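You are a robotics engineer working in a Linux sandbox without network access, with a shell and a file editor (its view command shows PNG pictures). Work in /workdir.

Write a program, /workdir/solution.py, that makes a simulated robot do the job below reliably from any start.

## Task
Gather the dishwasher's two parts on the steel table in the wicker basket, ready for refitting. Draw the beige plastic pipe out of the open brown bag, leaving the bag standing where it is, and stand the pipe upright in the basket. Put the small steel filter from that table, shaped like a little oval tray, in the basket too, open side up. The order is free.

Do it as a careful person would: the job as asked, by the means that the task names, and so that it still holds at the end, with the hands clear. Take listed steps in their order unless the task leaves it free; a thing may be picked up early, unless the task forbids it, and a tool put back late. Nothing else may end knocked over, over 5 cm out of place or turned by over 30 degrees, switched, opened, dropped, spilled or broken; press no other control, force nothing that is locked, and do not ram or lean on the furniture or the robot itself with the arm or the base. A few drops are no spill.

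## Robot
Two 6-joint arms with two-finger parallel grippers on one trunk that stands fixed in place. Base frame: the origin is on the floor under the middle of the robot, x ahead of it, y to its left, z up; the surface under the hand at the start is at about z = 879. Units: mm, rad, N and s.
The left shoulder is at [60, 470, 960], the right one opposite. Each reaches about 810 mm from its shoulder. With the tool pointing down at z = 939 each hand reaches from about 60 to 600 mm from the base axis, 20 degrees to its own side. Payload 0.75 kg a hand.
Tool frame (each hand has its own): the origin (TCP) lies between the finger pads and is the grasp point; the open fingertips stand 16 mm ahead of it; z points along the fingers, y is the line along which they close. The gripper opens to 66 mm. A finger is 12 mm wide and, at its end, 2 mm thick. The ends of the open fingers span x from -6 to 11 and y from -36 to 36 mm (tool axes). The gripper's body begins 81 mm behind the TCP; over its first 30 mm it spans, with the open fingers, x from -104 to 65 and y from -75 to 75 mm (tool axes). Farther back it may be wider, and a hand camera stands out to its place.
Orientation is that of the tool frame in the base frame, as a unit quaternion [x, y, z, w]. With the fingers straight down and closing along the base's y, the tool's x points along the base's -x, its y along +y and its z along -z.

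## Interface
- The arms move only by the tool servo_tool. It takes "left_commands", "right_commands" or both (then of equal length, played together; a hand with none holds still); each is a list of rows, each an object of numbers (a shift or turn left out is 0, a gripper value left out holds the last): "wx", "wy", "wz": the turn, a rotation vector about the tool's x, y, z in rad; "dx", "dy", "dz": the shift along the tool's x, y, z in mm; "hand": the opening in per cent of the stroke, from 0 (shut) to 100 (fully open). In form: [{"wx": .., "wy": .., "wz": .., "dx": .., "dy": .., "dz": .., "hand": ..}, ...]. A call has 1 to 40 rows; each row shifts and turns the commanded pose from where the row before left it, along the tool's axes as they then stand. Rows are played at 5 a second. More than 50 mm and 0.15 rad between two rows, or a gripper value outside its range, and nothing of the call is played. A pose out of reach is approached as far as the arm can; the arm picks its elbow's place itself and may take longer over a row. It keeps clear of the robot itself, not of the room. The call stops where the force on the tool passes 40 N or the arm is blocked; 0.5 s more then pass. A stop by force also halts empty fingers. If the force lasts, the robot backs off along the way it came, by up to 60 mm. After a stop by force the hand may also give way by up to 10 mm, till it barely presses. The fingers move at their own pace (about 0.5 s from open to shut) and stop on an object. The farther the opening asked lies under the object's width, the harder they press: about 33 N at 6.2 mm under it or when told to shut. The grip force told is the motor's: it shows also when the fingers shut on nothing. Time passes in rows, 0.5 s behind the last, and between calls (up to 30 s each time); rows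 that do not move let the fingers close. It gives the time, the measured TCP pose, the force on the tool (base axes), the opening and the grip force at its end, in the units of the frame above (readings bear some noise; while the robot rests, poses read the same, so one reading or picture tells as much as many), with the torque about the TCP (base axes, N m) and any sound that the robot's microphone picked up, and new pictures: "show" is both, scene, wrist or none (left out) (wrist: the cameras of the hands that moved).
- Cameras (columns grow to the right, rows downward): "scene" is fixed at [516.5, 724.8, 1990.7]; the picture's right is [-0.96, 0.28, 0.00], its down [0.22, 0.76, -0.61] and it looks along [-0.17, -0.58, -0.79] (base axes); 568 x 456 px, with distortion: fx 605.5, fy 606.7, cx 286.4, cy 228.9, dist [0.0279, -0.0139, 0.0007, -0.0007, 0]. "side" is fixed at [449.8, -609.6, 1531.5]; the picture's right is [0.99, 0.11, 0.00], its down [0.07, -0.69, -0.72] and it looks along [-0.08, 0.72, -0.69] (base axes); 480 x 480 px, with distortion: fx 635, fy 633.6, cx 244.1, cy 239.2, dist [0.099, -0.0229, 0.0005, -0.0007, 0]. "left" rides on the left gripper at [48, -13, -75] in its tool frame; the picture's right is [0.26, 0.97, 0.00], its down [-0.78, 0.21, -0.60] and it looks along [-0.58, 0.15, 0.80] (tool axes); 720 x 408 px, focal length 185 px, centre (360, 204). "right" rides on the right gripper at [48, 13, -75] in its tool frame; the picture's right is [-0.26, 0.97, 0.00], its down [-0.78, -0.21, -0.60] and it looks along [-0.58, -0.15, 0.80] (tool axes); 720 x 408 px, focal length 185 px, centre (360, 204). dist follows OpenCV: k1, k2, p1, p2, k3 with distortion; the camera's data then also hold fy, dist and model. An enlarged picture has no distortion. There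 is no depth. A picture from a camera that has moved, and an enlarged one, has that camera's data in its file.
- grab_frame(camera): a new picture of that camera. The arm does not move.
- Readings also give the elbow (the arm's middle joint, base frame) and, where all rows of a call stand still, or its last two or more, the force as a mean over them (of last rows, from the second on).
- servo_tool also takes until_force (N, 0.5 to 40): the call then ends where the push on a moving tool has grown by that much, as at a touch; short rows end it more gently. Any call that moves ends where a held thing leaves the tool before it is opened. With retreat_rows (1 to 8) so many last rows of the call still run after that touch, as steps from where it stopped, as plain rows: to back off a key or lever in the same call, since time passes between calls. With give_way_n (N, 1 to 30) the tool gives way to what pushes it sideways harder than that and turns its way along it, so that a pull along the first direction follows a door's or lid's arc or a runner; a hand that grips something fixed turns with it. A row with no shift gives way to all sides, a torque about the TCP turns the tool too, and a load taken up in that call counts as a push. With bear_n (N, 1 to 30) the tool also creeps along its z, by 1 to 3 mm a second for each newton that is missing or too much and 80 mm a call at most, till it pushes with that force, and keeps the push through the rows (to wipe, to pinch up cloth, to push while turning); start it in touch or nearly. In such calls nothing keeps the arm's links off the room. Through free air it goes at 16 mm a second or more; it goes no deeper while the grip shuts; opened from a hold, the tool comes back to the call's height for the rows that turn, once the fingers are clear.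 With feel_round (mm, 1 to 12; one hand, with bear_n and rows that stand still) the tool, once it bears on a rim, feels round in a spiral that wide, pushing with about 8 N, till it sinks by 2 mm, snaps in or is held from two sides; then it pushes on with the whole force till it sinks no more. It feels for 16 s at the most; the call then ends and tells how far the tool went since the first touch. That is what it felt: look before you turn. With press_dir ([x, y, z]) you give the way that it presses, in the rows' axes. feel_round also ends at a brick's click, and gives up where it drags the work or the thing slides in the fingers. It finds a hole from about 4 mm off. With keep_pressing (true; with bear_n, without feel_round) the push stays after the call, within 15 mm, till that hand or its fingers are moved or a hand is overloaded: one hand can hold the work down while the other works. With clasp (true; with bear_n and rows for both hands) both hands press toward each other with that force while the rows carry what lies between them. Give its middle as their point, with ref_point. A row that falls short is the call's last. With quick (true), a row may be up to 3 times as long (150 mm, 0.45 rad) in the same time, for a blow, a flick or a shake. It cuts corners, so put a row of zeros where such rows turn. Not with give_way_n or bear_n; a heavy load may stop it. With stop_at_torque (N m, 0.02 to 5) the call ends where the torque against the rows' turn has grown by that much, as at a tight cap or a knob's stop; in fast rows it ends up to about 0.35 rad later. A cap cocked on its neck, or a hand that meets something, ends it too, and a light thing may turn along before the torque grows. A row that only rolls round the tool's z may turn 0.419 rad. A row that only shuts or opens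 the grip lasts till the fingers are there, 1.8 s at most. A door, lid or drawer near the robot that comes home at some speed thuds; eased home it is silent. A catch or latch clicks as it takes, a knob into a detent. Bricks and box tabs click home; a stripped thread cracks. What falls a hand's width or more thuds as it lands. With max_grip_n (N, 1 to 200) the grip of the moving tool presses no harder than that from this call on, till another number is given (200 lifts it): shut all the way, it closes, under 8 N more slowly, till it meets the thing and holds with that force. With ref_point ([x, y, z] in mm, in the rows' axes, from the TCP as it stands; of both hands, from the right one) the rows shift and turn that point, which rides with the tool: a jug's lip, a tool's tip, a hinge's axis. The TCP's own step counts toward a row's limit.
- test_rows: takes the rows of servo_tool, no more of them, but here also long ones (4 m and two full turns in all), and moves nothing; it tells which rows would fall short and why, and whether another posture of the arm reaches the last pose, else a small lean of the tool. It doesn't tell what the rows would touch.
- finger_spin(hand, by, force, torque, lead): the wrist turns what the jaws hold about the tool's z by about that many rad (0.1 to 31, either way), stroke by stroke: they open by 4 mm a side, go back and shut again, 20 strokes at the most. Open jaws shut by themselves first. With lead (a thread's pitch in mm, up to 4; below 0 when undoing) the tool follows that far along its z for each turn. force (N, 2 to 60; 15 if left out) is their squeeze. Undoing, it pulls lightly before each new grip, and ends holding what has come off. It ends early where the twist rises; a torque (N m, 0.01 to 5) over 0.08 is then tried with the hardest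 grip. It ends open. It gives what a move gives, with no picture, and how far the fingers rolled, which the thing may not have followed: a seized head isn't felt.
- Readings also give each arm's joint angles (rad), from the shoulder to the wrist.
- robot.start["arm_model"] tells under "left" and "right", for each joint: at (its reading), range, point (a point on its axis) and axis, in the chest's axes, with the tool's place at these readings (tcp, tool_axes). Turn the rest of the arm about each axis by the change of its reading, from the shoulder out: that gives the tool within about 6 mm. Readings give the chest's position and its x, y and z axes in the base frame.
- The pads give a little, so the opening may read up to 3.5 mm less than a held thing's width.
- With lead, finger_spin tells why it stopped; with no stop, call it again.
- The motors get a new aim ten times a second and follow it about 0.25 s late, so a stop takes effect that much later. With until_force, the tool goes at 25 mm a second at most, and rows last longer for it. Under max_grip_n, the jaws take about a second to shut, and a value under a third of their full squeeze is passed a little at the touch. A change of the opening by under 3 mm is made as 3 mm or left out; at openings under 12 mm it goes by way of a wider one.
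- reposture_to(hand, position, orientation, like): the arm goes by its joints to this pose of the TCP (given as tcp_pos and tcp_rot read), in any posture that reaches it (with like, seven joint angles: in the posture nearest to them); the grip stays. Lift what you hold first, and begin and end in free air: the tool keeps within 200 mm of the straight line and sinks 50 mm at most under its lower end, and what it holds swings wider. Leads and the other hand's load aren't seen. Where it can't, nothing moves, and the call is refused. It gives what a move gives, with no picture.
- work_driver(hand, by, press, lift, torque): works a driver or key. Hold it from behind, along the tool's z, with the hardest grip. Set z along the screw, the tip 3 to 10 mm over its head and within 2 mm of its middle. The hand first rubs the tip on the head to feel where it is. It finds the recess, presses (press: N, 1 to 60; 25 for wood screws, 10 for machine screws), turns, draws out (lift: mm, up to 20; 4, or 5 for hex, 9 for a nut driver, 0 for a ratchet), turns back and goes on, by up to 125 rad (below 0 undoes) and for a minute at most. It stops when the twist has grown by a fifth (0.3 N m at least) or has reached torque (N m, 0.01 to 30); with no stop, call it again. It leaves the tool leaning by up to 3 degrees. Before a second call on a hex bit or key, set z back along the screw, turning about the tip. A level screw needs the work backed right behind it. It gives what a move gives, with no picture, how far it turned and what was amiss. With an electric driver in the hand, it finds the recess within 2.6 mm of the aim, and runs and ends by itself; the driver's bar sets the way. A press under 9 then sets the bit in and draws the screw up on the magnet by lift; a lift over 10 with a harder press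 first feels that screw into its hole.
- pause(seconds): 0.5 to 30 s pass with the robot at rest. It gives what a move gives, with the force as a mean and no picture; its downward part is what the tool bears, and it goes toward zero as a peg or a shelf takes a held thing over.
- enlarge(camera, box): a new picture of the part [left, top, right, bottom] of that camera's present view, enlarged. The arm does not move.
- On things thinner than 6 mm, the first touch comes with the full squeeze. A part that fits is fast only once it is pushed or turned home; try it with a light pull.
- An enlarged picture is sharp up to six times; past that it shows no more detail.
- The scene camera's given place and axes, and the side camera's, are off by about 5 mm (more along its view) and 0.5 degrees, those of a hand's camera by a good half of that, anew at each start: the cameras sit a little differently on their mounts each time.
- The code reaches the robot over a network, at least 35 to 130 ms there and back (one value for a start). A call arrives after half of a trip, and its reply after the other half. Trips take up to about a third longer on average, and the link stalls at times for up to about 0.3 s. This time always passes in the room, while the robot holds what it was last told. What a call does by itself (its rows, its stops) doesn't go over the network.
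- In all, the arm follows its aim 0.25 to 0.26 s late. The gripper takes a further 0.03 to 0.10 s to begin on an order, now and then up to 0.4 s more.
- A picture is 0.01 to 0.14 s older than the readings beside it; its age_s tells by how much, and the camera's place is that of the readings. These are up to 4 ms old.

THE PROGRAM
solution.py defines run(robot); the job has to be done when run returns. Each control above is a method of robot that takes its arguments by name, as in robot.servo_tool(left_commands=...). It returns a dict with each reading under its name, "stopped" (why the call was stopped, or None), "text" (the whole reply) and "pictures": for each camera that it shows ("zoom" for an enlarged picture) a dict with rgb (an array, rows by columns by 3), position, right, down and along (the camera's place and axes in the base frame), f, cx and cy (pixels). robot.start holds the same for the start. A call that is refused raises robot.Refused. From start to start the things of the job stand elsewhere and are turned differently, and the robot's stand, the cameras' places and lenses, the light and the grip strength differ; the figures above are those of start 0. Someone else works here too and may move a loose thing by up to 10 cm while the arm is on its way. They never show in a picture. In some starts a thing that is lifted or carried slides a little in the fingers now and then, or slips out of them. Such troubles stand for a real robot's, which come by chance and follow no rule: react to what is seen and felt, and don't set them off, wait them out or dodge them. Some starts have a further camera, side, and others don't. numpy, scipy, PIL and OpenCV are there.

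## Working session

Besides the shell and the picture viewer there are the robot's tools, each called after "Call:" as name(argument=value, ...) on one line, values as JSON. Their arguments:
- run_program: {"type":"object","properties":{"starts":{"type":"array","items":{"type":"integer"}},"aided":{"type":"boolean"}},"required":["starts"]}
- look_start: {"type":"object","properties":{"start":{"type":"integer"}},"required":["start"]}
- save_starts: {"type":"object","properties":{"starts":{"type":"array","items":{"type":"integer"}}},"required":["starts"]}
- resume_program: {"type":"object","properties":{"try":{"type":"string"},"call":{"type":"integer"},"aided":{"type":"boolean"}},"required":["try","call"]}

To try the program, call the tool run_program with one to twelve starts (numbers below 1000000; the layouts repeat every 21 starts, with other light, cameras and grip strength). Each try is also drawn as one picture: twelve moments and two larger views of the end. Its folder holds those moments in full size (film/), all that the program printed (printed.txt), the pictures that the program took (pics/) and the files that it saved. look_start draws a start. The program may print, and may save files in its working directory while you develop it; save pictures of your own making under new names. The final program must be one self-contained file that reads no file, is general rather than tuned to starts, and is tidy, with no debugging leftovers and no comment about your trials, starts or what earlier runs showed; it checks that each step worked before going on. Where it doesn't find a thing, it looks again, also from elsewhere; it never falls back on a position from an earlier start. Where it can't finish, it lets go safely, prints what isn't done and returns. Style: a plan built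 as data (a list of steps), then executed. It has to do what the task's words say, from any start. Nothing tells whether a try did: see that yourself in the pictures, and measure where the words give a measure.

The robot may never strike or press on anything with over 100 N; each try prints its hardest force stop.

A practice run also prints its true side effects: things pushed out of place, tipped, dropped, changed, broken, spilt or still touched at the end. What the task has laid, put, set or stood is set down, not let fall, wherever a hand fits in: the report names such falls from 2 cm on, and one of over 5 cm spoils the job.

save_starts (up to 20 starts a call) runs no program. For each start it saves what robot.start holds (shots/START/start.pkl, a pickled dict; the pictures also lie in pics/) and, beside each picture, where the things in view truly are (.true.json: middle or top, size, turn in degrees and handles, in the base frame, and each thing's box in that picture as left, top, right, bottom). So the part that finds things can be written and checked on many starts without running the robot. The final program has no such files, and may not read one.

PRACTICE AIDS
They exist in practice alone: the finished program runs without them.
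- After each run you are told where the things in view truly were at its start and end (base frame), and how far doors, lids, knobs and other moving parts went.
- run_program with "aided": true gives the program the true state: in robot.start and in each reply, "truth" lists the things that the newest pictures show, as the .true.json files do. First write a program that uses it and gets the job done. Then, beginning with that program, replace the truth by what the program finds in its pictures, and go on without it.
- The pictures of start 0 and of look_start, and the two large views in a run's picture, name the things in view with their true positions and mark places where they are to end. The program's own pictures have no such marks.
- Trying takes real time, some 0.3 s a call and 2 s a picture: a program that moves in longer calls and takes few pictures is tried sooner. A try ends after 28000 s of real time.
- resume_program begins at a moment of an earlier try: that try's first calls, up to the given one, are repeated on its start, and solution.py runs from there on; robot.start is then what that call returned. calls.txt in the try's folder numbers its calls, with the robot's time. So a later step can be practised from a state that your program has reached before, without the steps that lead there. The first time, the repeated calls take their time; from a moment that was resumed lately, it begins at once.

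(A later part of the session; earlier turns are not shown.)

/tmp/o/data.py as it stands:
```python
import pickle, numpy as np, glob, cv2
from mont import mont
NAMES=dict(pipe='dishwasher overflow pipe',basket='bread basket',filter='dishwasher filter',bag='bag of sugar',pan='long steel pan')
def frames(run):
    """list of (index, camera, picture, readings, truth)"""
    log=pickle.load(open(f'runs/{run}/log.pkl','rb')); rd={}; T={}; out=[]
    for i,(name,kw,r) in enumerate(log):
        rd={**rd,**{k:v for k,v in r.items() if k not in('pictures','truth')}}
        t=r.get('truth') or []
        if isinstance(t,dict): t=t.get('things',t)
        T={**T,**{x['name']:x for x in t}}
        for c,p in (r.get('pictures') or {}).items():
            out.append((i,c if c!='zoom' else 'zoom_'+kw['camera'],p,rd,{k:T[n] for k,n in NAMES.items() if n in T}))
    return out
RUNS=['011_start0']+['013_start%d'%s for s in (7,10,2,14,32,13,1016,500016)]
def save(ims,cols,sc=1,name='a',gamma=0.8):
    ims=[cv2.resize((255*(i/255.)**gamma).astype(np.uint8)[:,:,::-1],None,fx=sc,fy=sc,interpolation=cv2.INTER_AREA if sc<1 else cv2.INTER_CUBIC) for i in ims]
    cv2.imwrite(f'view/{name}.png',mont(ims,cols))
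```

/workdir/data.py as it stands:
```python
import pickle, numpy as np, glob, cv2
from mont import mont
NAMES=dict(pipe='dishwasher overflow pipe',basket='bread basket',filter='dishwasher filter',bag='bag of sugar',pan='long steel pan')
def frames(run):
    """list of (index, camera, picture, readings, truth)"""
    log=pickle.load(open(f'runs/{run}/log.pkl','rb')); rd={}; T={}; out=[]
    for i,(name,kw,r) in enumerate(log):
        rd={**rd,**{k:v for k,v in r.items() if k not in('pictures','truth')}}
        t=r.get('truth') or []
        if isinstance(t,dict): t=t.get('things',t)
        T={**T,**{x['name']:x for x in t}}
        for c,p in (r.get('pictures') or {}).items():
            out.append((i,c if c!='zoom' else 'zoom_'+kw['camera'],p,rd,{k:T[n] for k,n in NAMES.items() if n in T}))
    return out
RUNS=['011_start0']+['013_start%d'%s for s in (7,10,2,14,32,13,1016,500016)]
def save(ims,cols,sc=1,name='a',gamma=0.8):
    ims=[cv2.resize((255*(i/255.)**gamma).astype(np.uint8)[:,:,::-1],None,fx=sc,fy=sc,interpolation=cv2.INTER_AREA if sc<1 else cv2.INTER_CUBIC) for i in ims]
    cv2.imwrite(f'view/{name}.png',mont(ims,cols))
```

Call:
run_program(starts=[2102,2110,2,23,44,65,86,49,52,56], aided=true)

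```text
start 2102: the program ran to its end; ended at 380 s after 182 calls; force stops 0; side effects: dw filter tipped; dw filter is still touched; picture: runs/021_start2102/film.png
truly, at the start (base frame, mm): dishwasher overflow pipe middle [656.0, -100.0, 968.0], turned 180.0 degrees; bread basket middle [599.0, 80.0, 911.0], turned -158.0 degrees; dishwasher filter middle [674.0, 256.0, 895.0], turned -15.0 degrees; wash rack middle [625.0, -564.0, 921.0], turned -90.0 degrees; hood washer power switch middle [311.0, -414.0, 728.0], turned to -0.0 degrees (shut 0.0, open 50.0); hood washer spray arm middle [625.0, -564.0, 808.0], turned to 0.0 degrees (shut 0.0, open 360.0); hood washer overflow pipe middle [391.0, -314.0, 720.0], turned -180.0 degrees; long steel pan middle [550.0, 418.0, 929.0], turned -180.0 degrees
truly, at the end (base frame, mm): dishwasher overflow pipe middle [559.0, 50.0, 969.0], turned -167.0 degrees; bread basket middle [599.0, 80.0, 911.0], turned -158.0 degrees; dishwasher filter middle [277.0, 739.0, 1058.0], turned -97.0 degrees; fork middle [500.0, 688.0, 884.0], turned 180.0 degrees; soup spoon middle [500.0, 638.0, 884.0], turned -180.0 degrees; fork middle [500.0, 588.0, 884.0], turned 180.0 degrees; wash rack middle [625.0, -564.0, 921.0], turned -90.0 degrees; soup spoon middle [500.0, 538.0, 884.0], turned -180.0 degrees; hood washer spray arm middle [625.0, -564.0, 808.0], turned to 0.0 degrees (shut 0.0, open 360.0); hood washer power switch middle [311.0, -414.0, 728.0], turned to -0.0 degrees (shut 0.0, open 50.0); hood washer start button middle [321.0, -804.0, 740.0], slid to -0.0 (shut 0.0, open 5.0); long steel pan middle [550.0, 418.0, 929.0], turned -180.0 degrees
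truly, parts that move: hood washer power switch turns from 0 (shut) to 50 (open) degrees: -0 at the start, -0 to -0 on the way, -0 at the end; hood washer spray arm turns from 0 (shut) to 360 (open) degrees: 0 at the start, 0 to 0 on the way, 0 at the end; spoon drawer slides from 0 (shut) to 384 (open) mm: 0 at the start, 0 to 0 on the way, 0 at the end; hood washer start button slides from 0 (shut) to 5 (open) mm: -0 at the start, -0 to -0 on the way, -0 at the end; ramekin drawer slides from 0 (shut) to 384 (open) mm: 0 at the start, 0 to 0 on the way, 0 at the end
pinch the filter and lift it: the fingers missed the filter's wall
reach for the filter: the filter is not where it was
pinch the filter and lift it: the fingers missed the filter's wall
pinch the filter and lift it: the fingers missed the filter's wall
pinch the filter and lift it: the fingers missed the filter's wall
pinch the filter and lift it: the fingers missed the filter's wall
carry the filter over the basket: a place is out of the left arm's reach
let go: a place is out of the left arm's reach
NOT DONE: the filter lies in the basket, open side up
Done: the pipe stands upright in the basket

start 2110: the program ran to its end; ended at 166 s after 84 calls; force stops 0; side effects: none; picture: runs/021_start2110/film.png
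truly, at the start (base frame, mm): dishwasher overflow pipe middle [620.0, -100.0, 968.0], turned 180.0 degrees; bread basket middle [680.0, 88.0, 911.0], turned -140.0 degrees; dishwasher filter middle [461.0, 225.0, 895.0], turned 156.0 degrees; wash rack middle [575.0, -564.0, 921.0], turned -90.0 degrees; hood washer spray arm middle [575.0, -564.0, 808.0], turned to 0.0 degrees (shut 0.0, open 360.0); spoon drawer middle [460.0, 48.0, 758.0], slid to 0.0 (shut 0.0, open 384.0); long steel pan middle [500.0, 418.0, 929.0], turned 180.0 degrees
truly, at the end (base frame, mm): dishwasher overflow pipe middle [595.0, 59.0, 969.0], turned -164.0 degrees; bread basket middle [680.0, 88.0, 911.0], turned -140.0 degrees; dishwasher filter middle [679.0, 89.0, 899.0], turned 131.0 degrees; fork middle [450.0, 688.0, 884.0], turned 180.0 degrees; soup spoon middle [450.0, 638.0, 884.0], turned 180.0 degrees; fork middle [450.0, 588.0, 884.0], turned 180.0 degrees; wash rack middle [575.0, -564.0, 921.0], turned -90.0 degrees; soup spoon middle [450.0, 538.0, 884.0], turned 180.0 degrees; hood washer spray arm middle [575.0, -564.0, 808.0], turned to 0.0 degrees (shut 0.0, open 360.0); long steel pan middle [500.0, 418.0, 929.0], turned 180.0 degrees; hood washer power switch middle [261.0, -414.0, 728.0], turned to -0.0 degrees (shut 0.0, open 50.0); ramekin drawer middle [460.0, 488.0, 758.0], slid to 0.0 (shut 0.0, open 384.0)
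truly, parts that move: hood washer spray arm turns from 0 (shut) to 360 (open) degrees: 0 at the start, 0 to 0 on the way, 0 at the end; spoon drawer slides from 0 (shut) to 384 (open) mm: 0 at the start, 0 to 0 on the way, 0 at the end; ramekin drawer slides from 0 (shut) to 384 (open) mm: 0 at the start, 0 to 0 on the way, 0 at the end; hood washer power switch turns from 0 (shut) to 50 (open) degrees: -0 at the start, -0 to -0 on the way, -0 at the end; hood washer start button slides from 0 (shut) to 5 (open) mm: -0 at the start, -0 to -0 on the way, -0 at the end
Done: the filter lies in the basket, open side up
Done: the pipe stands upright in the basket

start 2: the program ran to its end; ended at 181 s after 92 calls; force stops 0; side effects: none; picture: runs/021_start2/film.png
truly, at the start (base frame, mm): dishwasher overflow pipe middle [656.0, -100.0, 968.0], turned 180.0 degrees; bread basket middle [599.0, 80.0, 911.0], turned -158.0 degrees; dishwasher filter middle [674.0, 256.0, 895.0], turned -15.0 degrees; long steel pan middle [550.0, 418.0, 929.0], turned -180.0 degrees; hood washer start button middle [321.0, -804.0, 740.0], slid to -0.0 (shut 0.0, open 5.0)
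truly, at the end (base frame, mm): dishwasher overflow pipe middle [494.0, 50.0, 969.0], turned -162.0 degrees; bread basket middle [570.0, 53.0, 911.0], turned -151.0 degrees; dishwasher filter middle [571.0, 40.0, 899.0], turned -65.0 degrees; fork middle [500.0, 688.0, 884.0], turned 180.0 degrees; soup spoon middle [500.0, 638.0, 884.0], turned -180.0 degrees; fork middle [500.0, 588.0, 884.0], turned 180.0 degrees; wash rack middle [625.0, -564.0, 921.0], turned -90.0 degrees; soup spoon middle [500.0, 538.0, 884.0], turned -180.0 degrees; hood washer spray arm middle [625.0, -564.0, 808.0], turned to 0.0 degrees (shut 0.0, open 360.0); hood washer power switch middle [311.0, -414.0, 728.0], turned to -0.0 degrees (shut 0.0, open 50.0); hood washer start button middle [321.0, -804.0, 740.0], slid to -0.0 (shut 0.0, open 5.0); long steel pan middle [550.0, 418.0, 929.0], turned -180.0 degrees
truly, parts that move: hood washer start button slides from 0 (shut) to 5 (open) mm: -0 at the start, -0 to -0 on the way, -0 at the end; spoon drawer slides from 0 (shut) to 384 (open) mm: 0 at the start, 0 to 0 on the way, 0 at the end; hood washer power switch turns from 0 (shut) to 50 (open) degrees: -0 at the start, -0 to -0 on the way, -0 at the end; hood washer spray arm turns from 0 (shut) to 360 (open) degrees: 0 at the start, 0 to 0 on the way, 0 at the end; ramekin drawer slides from 0 (shut) to 384 (open) mm: 0 at the start, 0 to 0 on the way, 0 at the end
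carry the filter over the basket: the basket is not where it was
set the filter down: the filter is not seen lying in the basket
Done: the filter lies in the basket, open side up
Done: the pipe stands upright in the basket

start 23: the program ran to its end; ended at 203 s after 107 calls; force stops 0; side effects: none; picture: runs/021_start23/film.png
truly, at the start (base frame, mm): dishwasher overflow pipe middle [656.0, -100.0, 968.0], turned 180.0 degrees; bread basket middle [599.0, 80.0, 911.0], turned -158.0 degrees; dishwasher filter middle [674.0, 256.0, 895.0], turned -15.0 degrees; long steel pan middle [550.0, 418.0, 929.0], turned -180.0 degrees; hood washer start button middle [321.0, -804.0, 740.0], slid to -0.0 (shut 0.0, open 5.0)
truly, at the end (base frame, mm): dishwasher overflow pipe middle [551.0, 27.0, 969.0], turned -173.0 degrees; bread basket middle [592.0, 73.0, 911.0], turned -157.0 degrees; dishwasher filter middle [629.0, 82.0, 899.0], turned -21.0 degrees; fork middle [500.0, 588.0, 884.0], turned 180.0 degrees; wash rack middle [625.0, -564.0, 921.0], turned -90.0 degrees; soup spoon middle [500.0, 538.0, 884.0], turned -180.0 degrees; hood washer spray arm middle [625.0, -564.0, 808.0], turned to 0.0 degrees (shut 0.0, open 360.0); hood washer power switch middle [311.0, -414.0, 728.0], turned to -0.0 degrees (shut 0.0, open 50.0); hood washer start button middle [321.0, -804.0, 740.0], slid to -0.0 (shut 0.0, open 5.0); long steel pan middle [550.0, 418.0, 929.0], turned -180.0 degrees
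truly, parts that move: hood washer start button slides from 0 (shut) to 5 (open) mm: -0 at the start, -0 to -0 on the way, -0 at the end; spoon drawer slides from 0 (shut) to 384 (open) mm: 0 at the start, 0 to 0 on the way, 0 at the end; hood washer power switch turns from 0 (shut) to 50 (open) degrees: -0 at the start, -0 to -0 on the way, -0 at the end; hood washer spray arm turns from 0 (shut) to 360 (open) degrees: 0 at the start, 0 to 0 on the way, 0 at the end; ramekin drawer slides from 0 (shut) to 384 (open) mm: 0 at the start, 0 to 0 on the way, 0 at the end
pinch the filter and lift it: the fingers missed the filter's wall
Done: the filter lies in the basket, open side up
Done: the pipe stands upright in the basket

start 44: the program ran to its end; ended at 284 s after 145 calls; force stops 0; side effects: none; picture: runs/021_start44/film.png
truly, at the start (base frame, mm): dishwasher overflow pipe middle [656.0, -100.0, 968.0], turned 180.0 degrees; bread basket middle [599.0, 80.0, 911.0], turned -158.0 degrees; dishwasher filter middle [674.0, 256.0, 895.0], turned -15.0 degrees; wash rack middle [625.0, -564.0, 921.0], turned -90.0 degrees; hood washer power switch middle [311.0, -414.0, 728.0], turned to -0.0 degrees (shut 0.0, open 50.0); hood washer spray arm middle [625.0, -564.0, 808.0], turned to 0.0 degrees (shut 0.0, open 360.0); hood washer overflow pipe middle [391.0, -314.0, 720.0], turned -180.0 degrees; long steel pan middle [550.0, 418.0, 929.0], turned -180.0 degrees
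truly, at the end (base frame, mm): dishwasher overflow pipe middle [506.0, 37.0, 969.0], turned -170.0 degrees; bread basket middle [560.0, 51.0, 911.0], turned -147.0 degrees; dishwasher filter middle [604.0, 59.0, 899.0], turned -16.0 degrees; fork middle [500.0, 588.0, 884.0], turned 180.0 degrees; wash rack middle [625.0, -564.0, 921.0], turned -90.0 degrees; soup spoon middle [500.0, 538.0, 884.0], turned -180.0 degrees; hood washer spray arm middle [625.0, -564.0, 808.0], turned to 0.0 degrees (shut 0.0, open 360.0); hood washer power switch middle [311.0, -414.0, 728.0], turned to -0.0 degrees (shut 0.0, open 50.0); hood washer start button middle [321.0, -804.0, 740.0], slid to -0.0 (shut 0.0, open 5.0); long steel pan middle [550.0, 418.0, 929.0], turned -180.0 degrees
truly, parts that move: hood washer power switch turns from 0 (shut) to 50 (open) degrees: -0 at the start, -0 to -0 on the way, -0 at the end; hood washer spray arm turns from 0 (shut) to 360 (open) degrees: 0 at the start, 0 to 0 on the way, 0 at the end; spoon drawer slides from 0 (shut) to 384 (open) mm: 0 at the start, 0 to 0 on the way, 0 at the end; hood washer start button slides from 0 (shut) to 5 (open) mm: -0 at the start, -0 to -0 on the way, -0 at the end; ramekin drawer slides from 0 (shut) to 384 (open) mm: 0 at the start, 0 to 0 on the way, 0 at the end
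pinch the filter and lift it: the fingers missed the filter's wall
pinch the filter and lift it: the fingers missed the filter's wall
pinch the filter and lift it: the fingers missed the filter's wall
carry the filter over the basket: the basket is not where it was
set the filter down: the filter is not seen lying in the basket
NOT DONE: the filter lies in the basket, open side up
Done: the pipe stands upright in the basket

start 65: the program ran to its end; ended at 217 s after 107 calls; force stops 0; side effects: none; picture: runs/021_start65/film.png
truly, at the start (base frame, mm): dishwasher overflow pipe middle [656.0, -100.0, 968.0], turned 180.0 degrees; bread basket middle [599.0, 80.0, 911.0], turned -158.0 degrees; dishwasher filter middle [674.0, 256.0, 895.0], turned -15.0 degrees; wash rack middle [625.0, -564.0, 921.0], turned -90.0 degrees; hood washer power switch middle [311.0, -414.0, 728.0], turned to -0.0 degrees (shut 0.0, open 50.0); hood washer spray arm middle [625.0, -564.0, 808.0], turned to 0.0 degrees (shut 0.0, open 360.0); hood washer overflow pipe middle [391.0, -314.0, 720.0], turned -180.0 degrees; long steel pan middle [550.0, 418.0, 929.0], turned -180.0 degrees
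truly, at the end (base frame, mm): dishwasher overflow pipe middle [502.0, 69.0, 969.0], turned -163.0 degrees; bread basket middle [583.0, 66.0, 911.0], turned -154.0 degrees; dishwasher filter middle [580.0, 53.0, 899.0], turned -69.0 degrees; wash rack middle [625.0, -564.0, 921.0], turned -90.0 degrees; soup spoon middle [500.0, 538.0, 884.0], turned -180.0 degrees; hood washer spray arm middle [625.0, -564.0, 808.0], turned to 0.0 degrees (shut 0.0, open 360.0); hood washer power switch middle [311.0, -414.0, 728.0], turned to -0.0 degrees (shut 0.0, open 50.0); long steel pan middle [550.0, 418.0, 929.0], turned -180.0 degrees
truly, parts that move: hood washer power switch turns from 0 (shut) to 50 (open) degrees: -0 at the start, -0 to -0 on the way, -0 at the end; hood washer spray arm turns from 0 (shut) to 360 (open) degrees: 0 at the start, 0 to 0 on the way, 0 at the end; spoon drawer slides from 0 (shut) to 384 (open) mm: 0 at the start, 0 to 0 on the way, 0 at the end; hood washer start button slides from 0 (shut) to 5 (open) mm: -0 at the start, -0 to -0 on the way, -0 at the end; ramekin drawer slides from 0 (shut) to 384 (open) mm: 0 at the start, 0 to 0 on the way, 0 at the end
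pinch the filter and lift it: the fingers missed the filter's wall
carry the filter over the basket: the basket is not where it was
set the filter down: the filter is not seen lying in the basket
Done: the filter lies in the basket, open side up
Done: the pipe stands upright in the basket

start 86: the program ran to its end; ended at 178 s after 91 calls; force stops 0; side effects: none; picture: runs/021_start86/film.png
truly, at the start (base frame, mm): dishwasher overflow pipe middle [656.0, -100.0, 968.0], turned 180.0 degrees; bread basket middle [599.0, 80.0, 911.0], turned -158.0 degrees; dishwasher filter middle [674.0, 256.0, 895.0], turned -15.0 degrees; long steel pan middle [550.0, 418.0, 929.0], turned 180.0 degrees; hood washer start button middle [321.0, -804.0, 740.0], slid to -0.0 (shut 0.0, open 5.0)
truly, at the end (base frame, mm): dishwasher overflow pipe middle [500.0, 74.0, 969.0], turned -165.0 degrees; bread basket middle [586.0, 66.0, 911.0], turned -155.0 degrees; dishwasher filter middle [576.0, 50.0, 899.0], turned -69.0 degrees; soup spoon middle [500.0, 638.0, 884.0], turned 180.0 degrees; fork middle [500.0, 588.0, 884.0], turned 180.0 degrees; wash rack middle [625.0, -564.0, 921.0], turned -90.0 degrees; soup spoon middle [500.0, 538.0, 884.0], turned 180.0 degrees; hood washer spray arm middle [625.0, -564.0, 808.0], turned to 0.0 degrees (shut 0.0, open 360.0); hood washer power switch middle [311.0, -414.0, 728.0], turned to -0.0 degrees (shut 0.0, open 50.0); hood washer start button middle [321.0, -804.0, 740.0], slid to -0.0 (shut 0.0, open 5.0); long steel pan middle [550.0, 418.0, 929.0], turned 180.0 degrees
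truly, parts that move: hood washer start button slides from 0 (shut) to 5 (open) mm: -0 at the start, -0 to -0 on the way, -0 at the end; spoon drawer slides from 0 (shut) to 384 (open) mm: 0 at the start, 0 to 0 on the way, 0 at the end; hood washer power switch turns from 0 (shut) to 50 (open) degrees: -0 at the start, -0 to -0 on the way, -0 at the end; hood washer spray arm turns from 0 (shut) to 360 (open) degrees: 0 at the start, 0 to 0 on the way, 0 at the end; ramekin drawer slides from 0 (shut) to 384 (open) mm: 0 at the start, 0 to 0 on the way, 0 at the end
carry the filter over the basket: the basket is not where it was
set the filter down: the filter is not seen lying in the basket
Done: the filter lies in the basket, open side up
Done: the pipe stands upright in the basket

start 49: the program ran to its end; ended at 189 s after 96 calls; force stops 0; side effects: none; picture: runs/021_start49/film.png
truly, at the start (base frame, mm): dishwasher overflow pipe middle [696.0, -100.0, 968.0], turned 180.0 degrees; bread basket middle [651.0, 57.0, 911.0], turned -165.0 degrees; dishwasher filter middle [549.0, 251.0, 895.0], turned -27.0 degrees; wash rack middle [575.0, -564.0, 921.0], turned -90.0 degrees; long steel pan middle [500.0, 418.0, 929.0], turned -180.0 degrees; hood washer spray arm middle [575.0, -564.0, 808.0], turned to 0.0 degrees (shut 0.0, open 360.0); spoon drawer middle [460.0, 48.0, 758.0], slid to 0.0 (shut 0.0, open 384.0)
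truly, at the end (base frame, mm): dishwasher overflow pipe middle [597.0, 13.0, 969.0], turned 180.0 degrees; bread basket middle [651.0, 57.0, 911.0], turned -165.0 degrees; dishwasher filter middle [674.0, 69.0, 899.0], turned -133.0 degrees; fork middle [450.0, 688.0, 884.0], turned 180.0 degrees; soup spoon middle [450.0, 638.0, 884.0], turned -180.0 degrees; wash rack middle [575.0, -564.0, 921.0], turned -90.0 degrees; fork middle [450.0, 588.0, 884.0], turned 180.0 degrees; soup spoon middle [450.0, 538.0, 884.0], turned -180.0 degrees; hood washer spray arm middle [575.0, -564.0, 808.0], turned to 0.0 degrees (shut 0.0, open 360.0); long steel pan middle [500.0, 422.0, 929.0], turned 180.0 degrees; hood washer power switch middle [261.0, -414.0, 728.0], turned to -0.0 degrees (shut 0.0, open 50.0); ramekin drawer middle [460.0, 488.0, 758.0], slid to 0.0 (shut 0.0, open 384.0)
truly, parts that move: hood washer spray arm turns from 0 (shut) to 360 (open) degrees: 0 at the start, 0 to 0 on the way, 0 at the end; spoon drawer slides from 0 (shut) to 384 (open) mm: 0 at the start, 0 to 0 on the way, 0 at the end; ramekin drawer slides from 0 (shut) to 384 (open) mm: 0 at the start, 0 to 0 on the way, 0 at the end; hood washer power switch turns from 0 (shut) to 50 (open) degrees: -0 at the start, -0 to -0 on the way, -0 at the end; hood washer start button slides from 0 (shut) to 5 (open) mm: -0 at the start, -0 to -0 on the way, -0 at the end
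reach for the filter: the filter is not where it was
Done: the filter lies in the basket, open side up
Done: the pipe stands upright in the basket

start 52: the program ran to its end; ended at 163 s after 85 calls; force stops 0; side effects: none; picture: runs/021_start52/film.png
truly, at the start (base frame, mm): dishwasher overflow pipe middle [620.0, -100.0, 968.0], turned 180.0 degrees; bread basket middle [680.0, 88.0, 911.0], turned -140.0 degrees; dishwasher filter middle [461.0, 225.0, 895.0], turned 156.0 degrees; wash rack middle [575.0, -564.0, 921.0], turned -90.0 degrees; long steel pan middle [500.0, 418.0, 929.0], turned -180.0 degrees; hood washer spray arm middle [575.0, -564.0, 808.0], turned to 0.0 degrees (shut 0.0, open 360.0); spoon drawer middle [460.0, 48.0, 758.0], slid to 0.0 (shut 0.0, open 384.0); soup spoon middle [450.0, 538.0, 884.0], turned -180.0 degrees
truly, at the end (base frame, mm): dishwasher overflow pipe middle [641.0, -3.0, 969.0], turned -171.0 degrees; bread basket middle [680.0, 88.0, 911.0], turned -140.0 degrees; dishwasher filter middle [654.0, 74.0, 899.0], turned 129.0 degrees; soup spoon middle [450.0, 638.0, 884.0], turned -180.0 degrees; fork middle [450.0, 588.0, 884.0], turned 180.0 degrees; wash rack middle [575.0, -564.0, 921.0], turned -90.0 degrees; soup spoon middle [450.0, 538.0, 884.0], turned -180.0 degrees; hood washer spray arm middle [575.0, -564.0, 808.0], turned to 0.0 degrees (shut 0.0, open 360.0); long steel pan middle [500.0, 418.0, 929.0], turned -180.0 degrees; hood washer power switch middle [261.0, -414.0, 728.0], turned to -0.0 degrees (shut 0.0, open 50.0); ramekin drawer middle [460.0, 488.0, 758.0], slid to 0.0 (shut 0.0, open 384.0)
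truly, parts that move: hood washer spray arm turns from 0 (shut) to 360 (open) degrees: 0 at the start, 0 to 0 on the way, 0 at the end; spoon drawer slides from 0 (shut) to 384 (open) mm: 0 at the start, 0 to 0 on the way, 0 at the end; ramekin drawer slides from 0 (shut) to 384 (open) mm: 0 at the start, 0 to 0 on the way, 0 at the end; hood washer power switch turns from 0 (shut) to 50 (open) degrees: -0 at the start, -0 to -0 on the way, -0 at the end
Done: the filter lies in the basket, open side up
Done: the pipe stands upright in the basket

start 56: the program ran to its end; ended at 161 s after 83 calls; force stops 0; side effects: none; picture: runs/021_start56/film.png
truly, at the start (base frame, mm): dishwasher overflow pipe middle [565.0, -200.0, 968.0], turned 180.0 degrees; bread basket middle [565.0, -40.0, 911.0], turned 180.0 degrees; dishwasher filter middle [553.0, 151.0, 895.0], turned 141.0 degrees; wash rack middle [575.0, -664.0, 921.0], turned -90.0 degrees; long steel pan middle [500.0, 318.0, 929.0], turned 180.0 degrees; hood washer spray arm middle [575.0, -664.0, 808.0], turned to 0.0 degrees (shut 0.0, open 360.0); spoon drawer middle [460.0, -52.0, 758.0], slid to 0.0 (shut 0.0, open 384.0)
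truly, at the end (base frame, mm): dishwasher overflow pipe middle [627.0, -37.0, 969.0], turned -142.0 degrees; bread basket middle [565.0, -40.0, 911.0], turned 180.0 degrees; dishwasher filter middle [535.0, -23.0, 899.0], turned 96.0 degrees; fork middle [450.0, 588.0, 884.0], turned 180.0 degrees; wash rack middle [575.0, -664.0, 921.0], turned -90.0 degrees; soup spoon middle [450.0, 538.0, 884.0], turned 180.0 degrees; fork middle [450.0, 488.0, 884.0], turned 180.0 degrees; hood washer spray arm middle [575.0, -664.0, 808.0], turned to 0.0 degrees (shut 0.0, open 360.0); soup spoon middle [450.0, 438.0, 884.0], turned 180.0 degrees; hood washer power switch middle [261.0, -514.0, 728.0], turned to -0.0 degrees (shut 0.0, open 50.0); hood washer overflow pipe middle [341.0, -414.0, 720.0], turned 180.0 degrees; bag of sugar middle [565.0, -200.0, 948.0], turned 180.0 degrees
truly, parts that move: hood washer spray arm turns from 0 (shut) to 360 (open) degrees: 0 at the start, 0 to 0 on the way, 0 at the end; spoon drawer slides from 0 (shut) to 384 (open) mm: 0 at the start, 0 to 0 on the way, 0 at the end; hood washer power switch turns from 0 (shut) to 50 (open) degrees: -0 at the start, -0 to -0 on the way, -0 at the end; ramekin drawer slides from 0 (shut) to 384 (open) mm: 0 at the start, 0 to 0 on the way, 0 at the end
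Done: the filter lies in the basket, open side up
Done: the pipe stands upright in the basket
```

```bash
cd /workdir && python3 rep.py 021 | cut -c1-260; sed -n '/== look over the filter/,/== withdraw/p' runs/021_start86/notes.txt | head -40 | cut -c1-260; cat calls.py
```

```text
021_start2 t178 l w2.4 rel filter h-1 tilt8 w2.7; r w38.9 rel pipe h+0 tilt1 w38.9; moved {'basket': 40} tilt {'pipe': 2, 'filter': 40} stops 0 minmatch bas 0.24 fil 0.22 pip 0.64 bag 0.75 pan 0.84
       >> carry the filter over the basket: the basket is not where it was
       >> set the filter down: the filter is not seen lying in the basket
021_start23 t200 l w10.1 rel filter h-4 tilt3 w10.1; l w3.1 rel filter h+0 tilt2 w3.4; r w35.9 rel pipe h+0 tilt1 w35.9; moved {'basket': 10} tilt {'pipe': 2, 'filter': 14} stops 0 minmatch bas 0.63 fil 0.35 pip 0.65 bag 0.72 pan 0.74
       >> pinch the filter and lift it: the fingers missed the filter's wall
021_start44 t280 l w12.4 rel filter h-4 tilt4 w12.4; l w11.3 rel filter h-4 tilt6 w11.3; l w12.2 rel filter h-4 tilt4 w12.2; l w2.3 rel filter h-1 tilt10 w2.3; r w36.5 rel pipe h+0 tilt1 w36.5; moved {'basket': 49} tilt {'pipe': 2, 'filter': 36} stops 0 minmat
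       >> pinch the filter and lift it: the fingers missed the filter's wall
       >> pinch the filter and lift it: the fingers missed the filter's wall
       >> pinch the filter and lift it: the fingers missed the filter's wall
       >> carry the filter over the basket: the basket is not where it was
       >> set the filter down: the filter is not seen lying in the basket
       >> NOT DONE: the filter lies in the basket, open side up
021_start49 t186 l w3.5 rel filter h-1 tilt8 w3.5; r w36.1 rel pipe h+0 tilt1 w36.1; moved {'pan': 4} tilt {'filter': 15} stops 0 minmatch bas 0.00 fil 0.06 pip 0.74 bag 0.76 pan 0.79
       >> reach for the filter: the filter is not where it was
021_start52 t161 l w3.2 rel filter h+0 tilt0 w2.9; r w36.2 rel pipe h+0 tilt1 w36.2; moved {'bag': 21} tilt {'pipe': 2, 'filter': 15} stops 0 minmatch bas 0.52 fil 0.73 pip 0.65 bag 0.77 pan 0.83
021_start56 t158 l w2.7 rel filter h+0 tilt0 w2.7; r w35.8 rel pipe h+0 tilt0 w35.8; moved {} tilt {'pipe': 3, 'filter': 15} stops 0 minmatch bas 0.65 fil 0.77 pip 0.65 bag 0.81 pan 0.77
021_start65 t214 l w12.2 rel filter h-4 tilt0 w12.2; l w2.6 rel filter h-1 tilt7 w2.6; r w35.8 rel pipe h+0 tilt1 w35.8; moved {'basket': 21} tilt {'pipe': 2, 'filter': 39} stops 0 minmatch bas 0.60 fil 0.23 pip 0.64 bag 0.76 pan 0.76
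       >> pinch the filter and lift it: the fingers missed the filter's wall
       >> carry the filter over the basket: the basket is not where it was
       >> set the filter down: the filter is not seen lying in the basket
021_start86 t176 l w2.4 rel filter h-1 tilt8 w2.6; r w37.2 rel pipe h+0 tilt1 w37.2; moved {'basket': 20} tilt {'pipe': 2, 'filter': 41} stops 0 minmatch bas 0.46 fil 0.17 pip 0.56 bag 0.74 pan 0.79
       >> carry the filter over the basket: the basket is not where it was
       >> set the filter down: the filter is not seen lying in the basket
021_start2102 t378 l w11.1 rel filter h-4 tilt0 w11.1; l w19.2 rel filter h-4 tilt1 w19.2; l w13.8 rel filter h-4 tilt2 w13.8; l w17.6 rel filter h-4 tilt1 w17.6; l w13.0 rel filter h-4 tilt1 w13.0; l w2.4 r w36.7 rel pipe h+0 tilt1 w36.7; moved {} tilt {'pipe
       >> pinch the filter and lift it: the fingers missed the filter's wall
       >> reach for the filter: the filter is not where it was
       >> pinch the filter and lift it: the fingers missed the filter's wall
       >> pinch the filter and lift it: the fingers missed the filter's wall
       >> pinch the filter and lift it: the fingers missed the filter's wall
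       >> pinch the filter and lift it: the fingers missed the filter's wall
       >> carry the filter over the basket: a place is out of the left arm's reach
          REFUSED reposture_to it found no way there; nothing moved
       >> let go: a place is out of the left arm's reach
       >> NOT DONE: the filter lies in the basket, open side up
021_start2110 t162 l w3.2 rel filter h+0 tilt0 w2.9; r w36.7 rel pipe h+0 tilt1 w36.0; moved {} tilt {'pipe': 3, 'filter': 16} stops 0 minmatch bas 0.52 fil 0.72 pip 0.57 bag 0.70 pan 0.80
== look over the filter #7 t9.2
     near basket #[8] match 0.70 share 0.72 trust 0.60 [602.  82. 942.] yaw 23 tilt 0.0 moved [ 1.8 -6.5 -1.9]
     near filter #[8] match 0.68 share 1.00 trust 0.68 [683. 259. 907.] yaw 165 tilt 0.0 moved [ 7.7 -4.6 -3.8]
     find pan #[8] match 0.79 share 0.74 trust 0.68 [554. 423. 982.] yaw -0 tilt 0.0 
   end left [ 350.  329. 1138.] w 66.0 shift [-2.  7.  6.] skew [-3.8  0.8  3.9] load None
   truth ('pipe', [656.0, -100.0, 968.0], 180.0, 0, 882.0) ('basket', [599.0, 80.0, 911.0], -158.0, 0, 879.0) ('filter', [674.0, 256.0, 895.0], -15.0, 0, 879.0)
== reach for the filter #9 t14.4
     track basket #[10] match 0.80 share 0.61 trust 0.63 [599.  81. 948.] yaw 22 tilt 0.0 moved [-0.6 -7.6  3.8]
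     near filter #[10] match 0.75 share 1.00 trust 0.75 [676. 263. 909.] yaw 165 tilt 0.0 moved [-7.4  4.4 -2.4]
     track filter #[13] match 0.79 share 0.81 trust 0.72 [676. 264. 912.] yaw 164 tilt 0.0 moved [-0.1  0.6  0.5]
     track filter #[16] match 0.75 share 0.73 trust 0.64 [676. 264. 911.] yaw 164 tilt 0.0 moved [-0.3 -0.2  0.2]
   end left [635. 247. 942.] w 33.1 shift [-1. 14.  3.] skew [-3.8  0.8  3.9] load None
   truth ('pipe', [656.0, -100.0, 968.0], 180.0, 0, 882.0) ('basket', [599.0, 80.0, 911.0], -158.0, 0, 879.0) ('filter', [674.0, 256.0, 895.0], -15.0, 0, 879.0) ('bag', [656.0, -100.0, 948.0], 180.0, 0, 879.0)
== pinch the filter and lift it #17 t36.9
   end left [ 637.  248. 1031.] w 2.4 shift [-1. 14.  3.] skew [-3.8  0.8  3.9] load (array([35.9, 27.2, -9. ]), 'tilt 13.9')
   truth ('pipe', [656.0, -100.0, 968.0], 180.0, 0, 882.0) ('basket', [585.0, 66.0, 911.0], -155.0, 0, 879.0) ('filter', [676.0, 230.0, 1031.0], -55.0, 11, 1005.0) ('bag', [656.0, -100.0, 948.0], 180.0, 0, 879.0)
== carry the filter over the basket #20 t45.5
     track basket #[21] match 0.86 share 0.41 trust 0.55 [586.  77. 944.] yaw 23 tilt 0.0 moved [-13.5 -12.2   0. ]
     track basket #[22] match 0.86 share 0.61 trust 0.67 [587.  76. 944.] yaw 24 tilt 0.0 moved [-13.  -12.8   0. ]
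>> carry the filter over the basket: the basket is not where it was
   end left [ 564.  103. 1025.] w 2.4 shift [12. 26.  3.] skew [-3.8  0.8  3.9] load (array([35.9, 27.2, -9. ]), 'tilt 15.7')
   truth ('pipe', [656.0, -100.0, 968.0], 180.0, 0, 882.0) ('basket', [585.0, 66.0, 911.0], -155.0, 0, 879.0) ('filter', [588.0, 62.0, 1025.0], -69.0, 14, 997.0) ('bag', [656.0, -100.0, 948.0], 180.0, 0, 879.0)
== withdraw #23 t48.7
import pickle,sys,numpy as np
np.set_printoptions(precision=1,suppress=True,linewidth=200)
from data import NAMES
run,hand,a,b=sys.argv[1],sys.argv[2],int(sys.argv[3]),int(sys.argv[4])
log=pickle.load(open(f'runs/{run}/log.pkl','rb'))
for i,(n,kw,r) in enumerate(log):
    if a<=i<=b:
        t=r.get('truth') or []
        if isinstance(t,dict): t=t.get('things',t)
        T={x['name']:x for x in t}
        rows=len((kw or {}).get(hand+'_commands',[]))
        print(i,n,rows,'t',r.get('time'),r.get(hand+'_tcp_pos'),'F',r.get(hand+'_wrist_force'),'w',r.get(hand+'_width'),r.get(hand+'_grasp_force'),r.get('stopped'),*[(k,T[v]['centre'],T[v]['yaw'],T[v]['tilt'],T[v]['foot_top_z']) for k,v in NAMES.items() if v in T and k in sys.argv[5:]])
```

```bash
cd /workdir && grep -n "== carry the filter" runs/021_start2102/notes.txt; sed -n '/== carry the filter over/,/== face/p' runs/021_start2102/notes.txt | grep -v truth | head -24 | cut -c1-220; echo; grep -B8 "== carry the filter" runs/021_start2102/notes.txt | cut -c1-240; echo; sed -n '/== reach for the pipe/,/== stand/p' runs/021_start52/notes.txt | cut -c1-250; echo; sed -n '/== look over/,/== carry the f/p' runs/021_start49/notes.txt | cut -c1-230
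```

```text
186:== carry the filter over the basket #135 t285.1
== carry the filter over the basket #135 t285.1
>> carry the filter over the basket: a place is out of the left arm's reach
== withdraw #135 t285.1
   REFUSED reposture_to it found no way there; nothing moved
   end left [ 291.  690. 1082.] w 2.4 shift [ -1. -17.  -8.] skew [-3.7 -0.9  2.9] load (array([ 29.7, -30.6,  -9. ]), 'tilt 77.8')
== let go #138 t300.5
>> let go: a place is out of the left arm's reach
== withdraw #138 t300.5
== look #138 t300.5
     find basket #[138] match 0.86 share 1.00 trust 0.86 [596.  77. 944.] yaw 23 tilt 0.0 
     near bag #[138] match 0.75 share 1.00 trust 0.75 [ 655. -105. 1017.] yaw -19 tilt 0.0 moved [-0.1 -0.3  0. ]
     near basket #[138] match 0.86 share 1.00 trust 0.86 [596.  77. 944.] yaw 23 tilt 0.0 moved [-0.2 -0.1  0. ]
== face the pipe #139 t300.5

     near filter #[121] match 0.74 share 0.75 trust 0.64 [717. 251. 913.] yaw -169 tilt 0.0 moved [-0.   2.6  1.8]
     track filter #[126] match 0.82 share 0.75 trust 0.71 [716. 251. 912.] yaw -169 tilt 0.0 moved [-1.6 -0.4  0.5]
     track filter #[128] match 0.83 share 0.73 trust 0.71 [716. 250. 913.] yaw -168 tilt 0.0 moved [ 0.2 -0.5  1.6]
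   end left [680. 275. 941.] w 32.9 shift [ -1. -17.  -8.] skew [-3.7 -0.9  2.9] load None
   truth ('pipe', [656.0, -100.0, 968.0], 180.0, 0, 882.0) ('basket', [599.0, 80.0, 911.0], -158.0, 0, 879.0) ('filter', [715.0, 269.0, 895.0], 12.0, 0, 879.0) ('bag', [656.0, -100.0, 948.0], 180.0, 0, 879.0)
== pinch the filter and lift it #129 t271.7
   end left [ 681.  272. 1041.] w 2.4 shift [ -1. -17.  -8.] skew [-3.7 -0.9  2.9] load (array([ 29.7, -30.6,  -9. ]), 'tilt 14.0')
   truth ('pipe', [656.0, -100.0, 968.0], 180.0, 0, 882.0) ('basket', [599.0, 80.0, 911.0], -158.0, 0, 879.0) ('filter', [725.0, 280.0, 1038.0], 33.0, 8, 1014.0) ('bag', [656.0, -100.0, 948.0], 180.0, 0, 879.0)
== carry the filter over the basket #135 t285.1

== reach for the pipe #51 t98.9
     track pipe #[52] match 0.87 share 1.00 trust 0.87 [ 633. -104. 1054.] yaw 0 tilt 0.0 moved [ 0.5 -0.3 -0. ]
     track pipe #[54] match 0.88 share 1.00 trust 0.88 [ 634. -104. 1054.] yaw 0 tilt 0.0 moved [ 0.7 -0.1 -0.3]
     track pipe #[56] match 0.83 share 0.96 trust 0.81 [ 634. -104. 1054.] yaw 2 tilt 0.0 moved [ 0.6 -0.1 -0.4]
   end right [ 634. -105. 1045.] w 65.9 shift [ 2. -1. -3.] skew [3.5 2.7 1. ] load None
   truth ('pipe', [620.0, -100.0, 968.0], 180.0, 0, 882.0) ('basket', [680.0, 88.0, 911.0], -140.0, 0, 879.0) ('filter', [653.0, 74.0, 899.0], 129.0, 0, 883.0) ('bag', [620.0, -100.0, 948.0], 180.0, 0, 879.0)
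== draw the pipe out of the bag #57 t107.3
   end right [ 633. -103. 1207.] w 36.2 shift [ 2. -1. -3.] skew [3.5 2.7 1. ] load (array([-0.2, -0.7, -7.4]), 'tilt 0.0')
   truth ('pipe', [622.0, -97.0, 1135.0], -179.0, 2, 1048.0) ('basket', [680.0, 88.0, 911.0], -140.0, 0, 879.0) ('filter', [653.0, 74.0, 899.0], 129.0, 0, 883.0) ('bag', [620.0, -100.0, 948.0], -180.0, 0, 879.0)
== carry the pipe over the basket #60 t116.9
     held held #[60] match 0.69 share 1.00 [ 633. -102. 1214.] tilt 2.0 moved [-0.4  0.2  0.2] true tilt 2
     held held #[63] match 0.66 share 1.00 [ 663.   -8. 1143.] tilt 0.6 moved [ 0.5 -1.2  1. ] true tilt 0
     track basket #[63] match 0.80 share 0.16 trust 0.32 [692.  85. 944.] yaw 39 tilt 0.0 moved [-2.6 -0.5  0. ]
     track basket #[64] match 0.79 share 0.93 trust 0.77 [695.  85. 944.] yaw 40 tilt 0.0 moved [-0.2  0.1  0. ]
   end right [ 660.   -4. 1136.] w 36.2 shift [ 2. -1. -3.] skew [4.2 0.9 1.5] load (array([-0.1,  0.4, -8.6]), 'tilt 0.3')
   truth ('pipe', [647.0, -2.0, 1068.0], -171.0, 0, 982.0) ('basket', [680.0, 88.0, 911.0], -140.0, 0, 879.0) ('filter', [653.0, 74.0, 899.0], 129.0, 0, 883.0) ('bag', [620.0, -100.0, 948.0], -180.0, 0, 879.0)
== stand the pipe #66 t126.2

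== look over the filter #7 t9.8
     near basket #[8] match 0.68 share 0.75 trust 0.59 [663.  55. 937.] yaw 16 tilt 0.0 moved [14.7 -0.5 -6.7]
     near filter #[8] match 0.81 share 1.00 trust 0.81 [546. 250. 910.] yaw 152 tilt 0.0 moved [-0.6 -1.1 -1.2]
     find pan #[8] match 0.79 share 0.73 trust 0.67 [492. 419. 983.] yaw -0 tilt 0.0 
   end left [ 320.  294. 1141.] w 66.0 shift [-15.   1.   8.] skew [ 0.2 -1.5  1.4] load None
   truth ('pipe', [696.0, -100.0, 968.0], 180.0, 0, 882.0) ('basket', [651.0, 57.0, 911.0], -165.0, 0, 879.0) ('filter', [549.0, 251.0, 895.0], -27.0, 0, 879.0)
== reach for the filter #9 t15.2
     track basket #[10] match 0.76 share 0.68 trust 0.63 [643.  62. 949.] yaw 15 tilt 0.0 moved [-5.4  6.5  5. ]
     near filter #[10] match 0.81 share 1.00 trust 0.81 [549. 248. 909.] yaw 152 tilt 0.0 moved [ 3.1 -2.2 -2.3]
     track filter #[13] match 0.06 share 1.00 trust 0.06 [557. 241. 907.] yaw 153 tilt 0.0 moved [ 7.8 -6.8 -4.2]
>> reach for the filter: the filter is not where it was
   end left [536. 220. 967.] w 33.0 shift [-9. -6.  5.] skew [ 0.2 -1.3  0.2] load None
   truth ('pipe', [696.0, -100.0, 968.0], 180.0, 0, 882.0) ('basket', [651.0, 57.0, 911.0], -165.0, 0, 879.0) ('filter', [472.0, 285.0, 895.0], -28.0, 0, 879.0) ('bag', [696.0, -100.0, 948.0], 180.0, 0, 879.0)
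== withdraw #14 t31.4
   end left [ 282.  700. 1096.] w 33.0 shift [-9. -6.  5.] skew [ 0.2 -1.3  0.2] load None
   truth ('pipe', [696.0, -100.0, 968.0], 180.0, 0, 882.0) ('basket', [651.0, 57.0, 911.0], -165.0, 0, 879.0) ('filter', [472.0, 285.0, 895.0], -28.0, 0, 879.0) ('bag', [696.0, -100.0, 948.0], 180.0, 0, 879.0)
== look #17 t37.9
     find basket #[17] match 0.84 share 1.00 trust 0.84 [648.  55. 944.] yaw 16 tilt 0.0 
     near filter #[17] match 0.09 share 1.00 trust 0.09 [525. 254. 911.] yaw 149 tilt 0.0 moved [-23.9   5.6   0. ]
     find filter #[17] match 0.75 share 0.84 trust 0.69 [469. 286. 911.] yaw 152 tilt 0.0 
     near basket #[17] match 0.84 share 1.00 trust 0.84 [648.  55. 944.] yaw 16 tilt 0.0 moved [-0.  -0.2  0. ]
   truth ('pipe', [696.0, -100.0, 968.0], 180.0, 0, 882.0) ('basket', [651.0, 57.0, 911.0], -165.0, 0, 879.0) ('filter', [472.0, 285.0, 895.0], -28.0, 0, 879.0) ('bag', [696.0, -100.0, 948.0], 180.0, 0, 879.0)
== look over the filter #18 t37.9
     near basket #[19] match 0.65 share 0.45 trust 0.43 [649.  54. 943.] yaw 15 tilt 0.0 moved [ 0.2 -1.9 -1.2]
     near filter #[19] match 0.69 share 1.00 trust 0.69 [473. 280. 907.] yaw 153 tilt 0.0 moved [ 4.3 -5.7 -4.2]
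     find pan #[19] match 0.79 share 0.74 trust 0.68 [497. 414. 985.] yaw -0 tilt 0.0 
   end left [ 327.  290. 1142.] w 33.0 shift [-10.  -4.  11.] skew [ 0.  -1.3  1.3] load None
   truth ('pipe', [696.0, -100.0, 968.0], 180.0, 0, 882.0) ('basket', [651.0, 57.0, 911.0], -165.0, 0, 879.0) ('filter', [472.0, 285.0, 895.0], -28.0, 0, 879.0) ('bag', [696.0, -100.0, 948.0], 180.0, 0, 879.0)
== reach for the filter #20 t42.5
     track basket #[21] match 0.42 share 0.09 trust 0.16 [650.  61. 948.] yaw 16 tilt 0.0 moved [1.8 5.4 3.7]
     near filter #[21] match 0.69 share 1.00 trust 0.69 [463. 291. 916.] yaw 153 tilt 0.0 moved [-9.9 10.8  4.8]
     track basket #[23] match 0.00 share 0.00 trust 0.00 [648.  55. 944.] yaw 16 tilt 0.0 moved [0. 0. 0.]
     near filter #[23] match 0.67 share 1.00 trust 0.67 [463. 291. 912.] yaw 153 tilt 0.0 moved [-0.4  0.   0.8]
     track filter #[26] match 0.64 share 1.00 trust 0.64 [462. 290. 911.] yaw 155 tilt 0.0 moved [-0.9 -1.5  0.2]
     track filter #[28] match 0.61 share 0.78 trust 0.54 [461. 291. 911.] yaw 155 tilt 0.0 moved [-0.4  1.3  0.4]
   end left [502. 270. 938.] w 33.0 shift [-10.  -4.   4.] skew [-0.9 -2.5  2.8] load None
   truth ('pipe', [696.0, -100.0, 968.0], 180.0, 0, 882.0) ('basket', [651.0, 57.0, 911.0], -165.0, 0, 879.0) ('filter', [472.0, 285.0, 895.0], -28.0, 0, 879.0) ('bag', [696.0, -100.0, 948.0], 180.0, 0, 879.0)
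== pinch the filter and lift it #29 t63.9
   end left [ 504.  270. 1032.] w 2.4 shift [-10.  -4.   4.] skew [-0.9 -2.5  2.8] load (array([-44.5,   0. ,  -9. ]), 'tilt 0.1')
   truth ('pipe', [696.0, -100.0, 968.0], 180.0, 0, 882.0) ('basket', [651.0, 57.0, 911.0], -165.0, 0, 879.0) ('filter', [473.0, 286.0, 1019.0], -28.0, 7, 997.0) ('bag', [696.0, -100.0, 948.0], 180.0, 0, 879.0)
== carry the filter over the basket #32 t71.8
```

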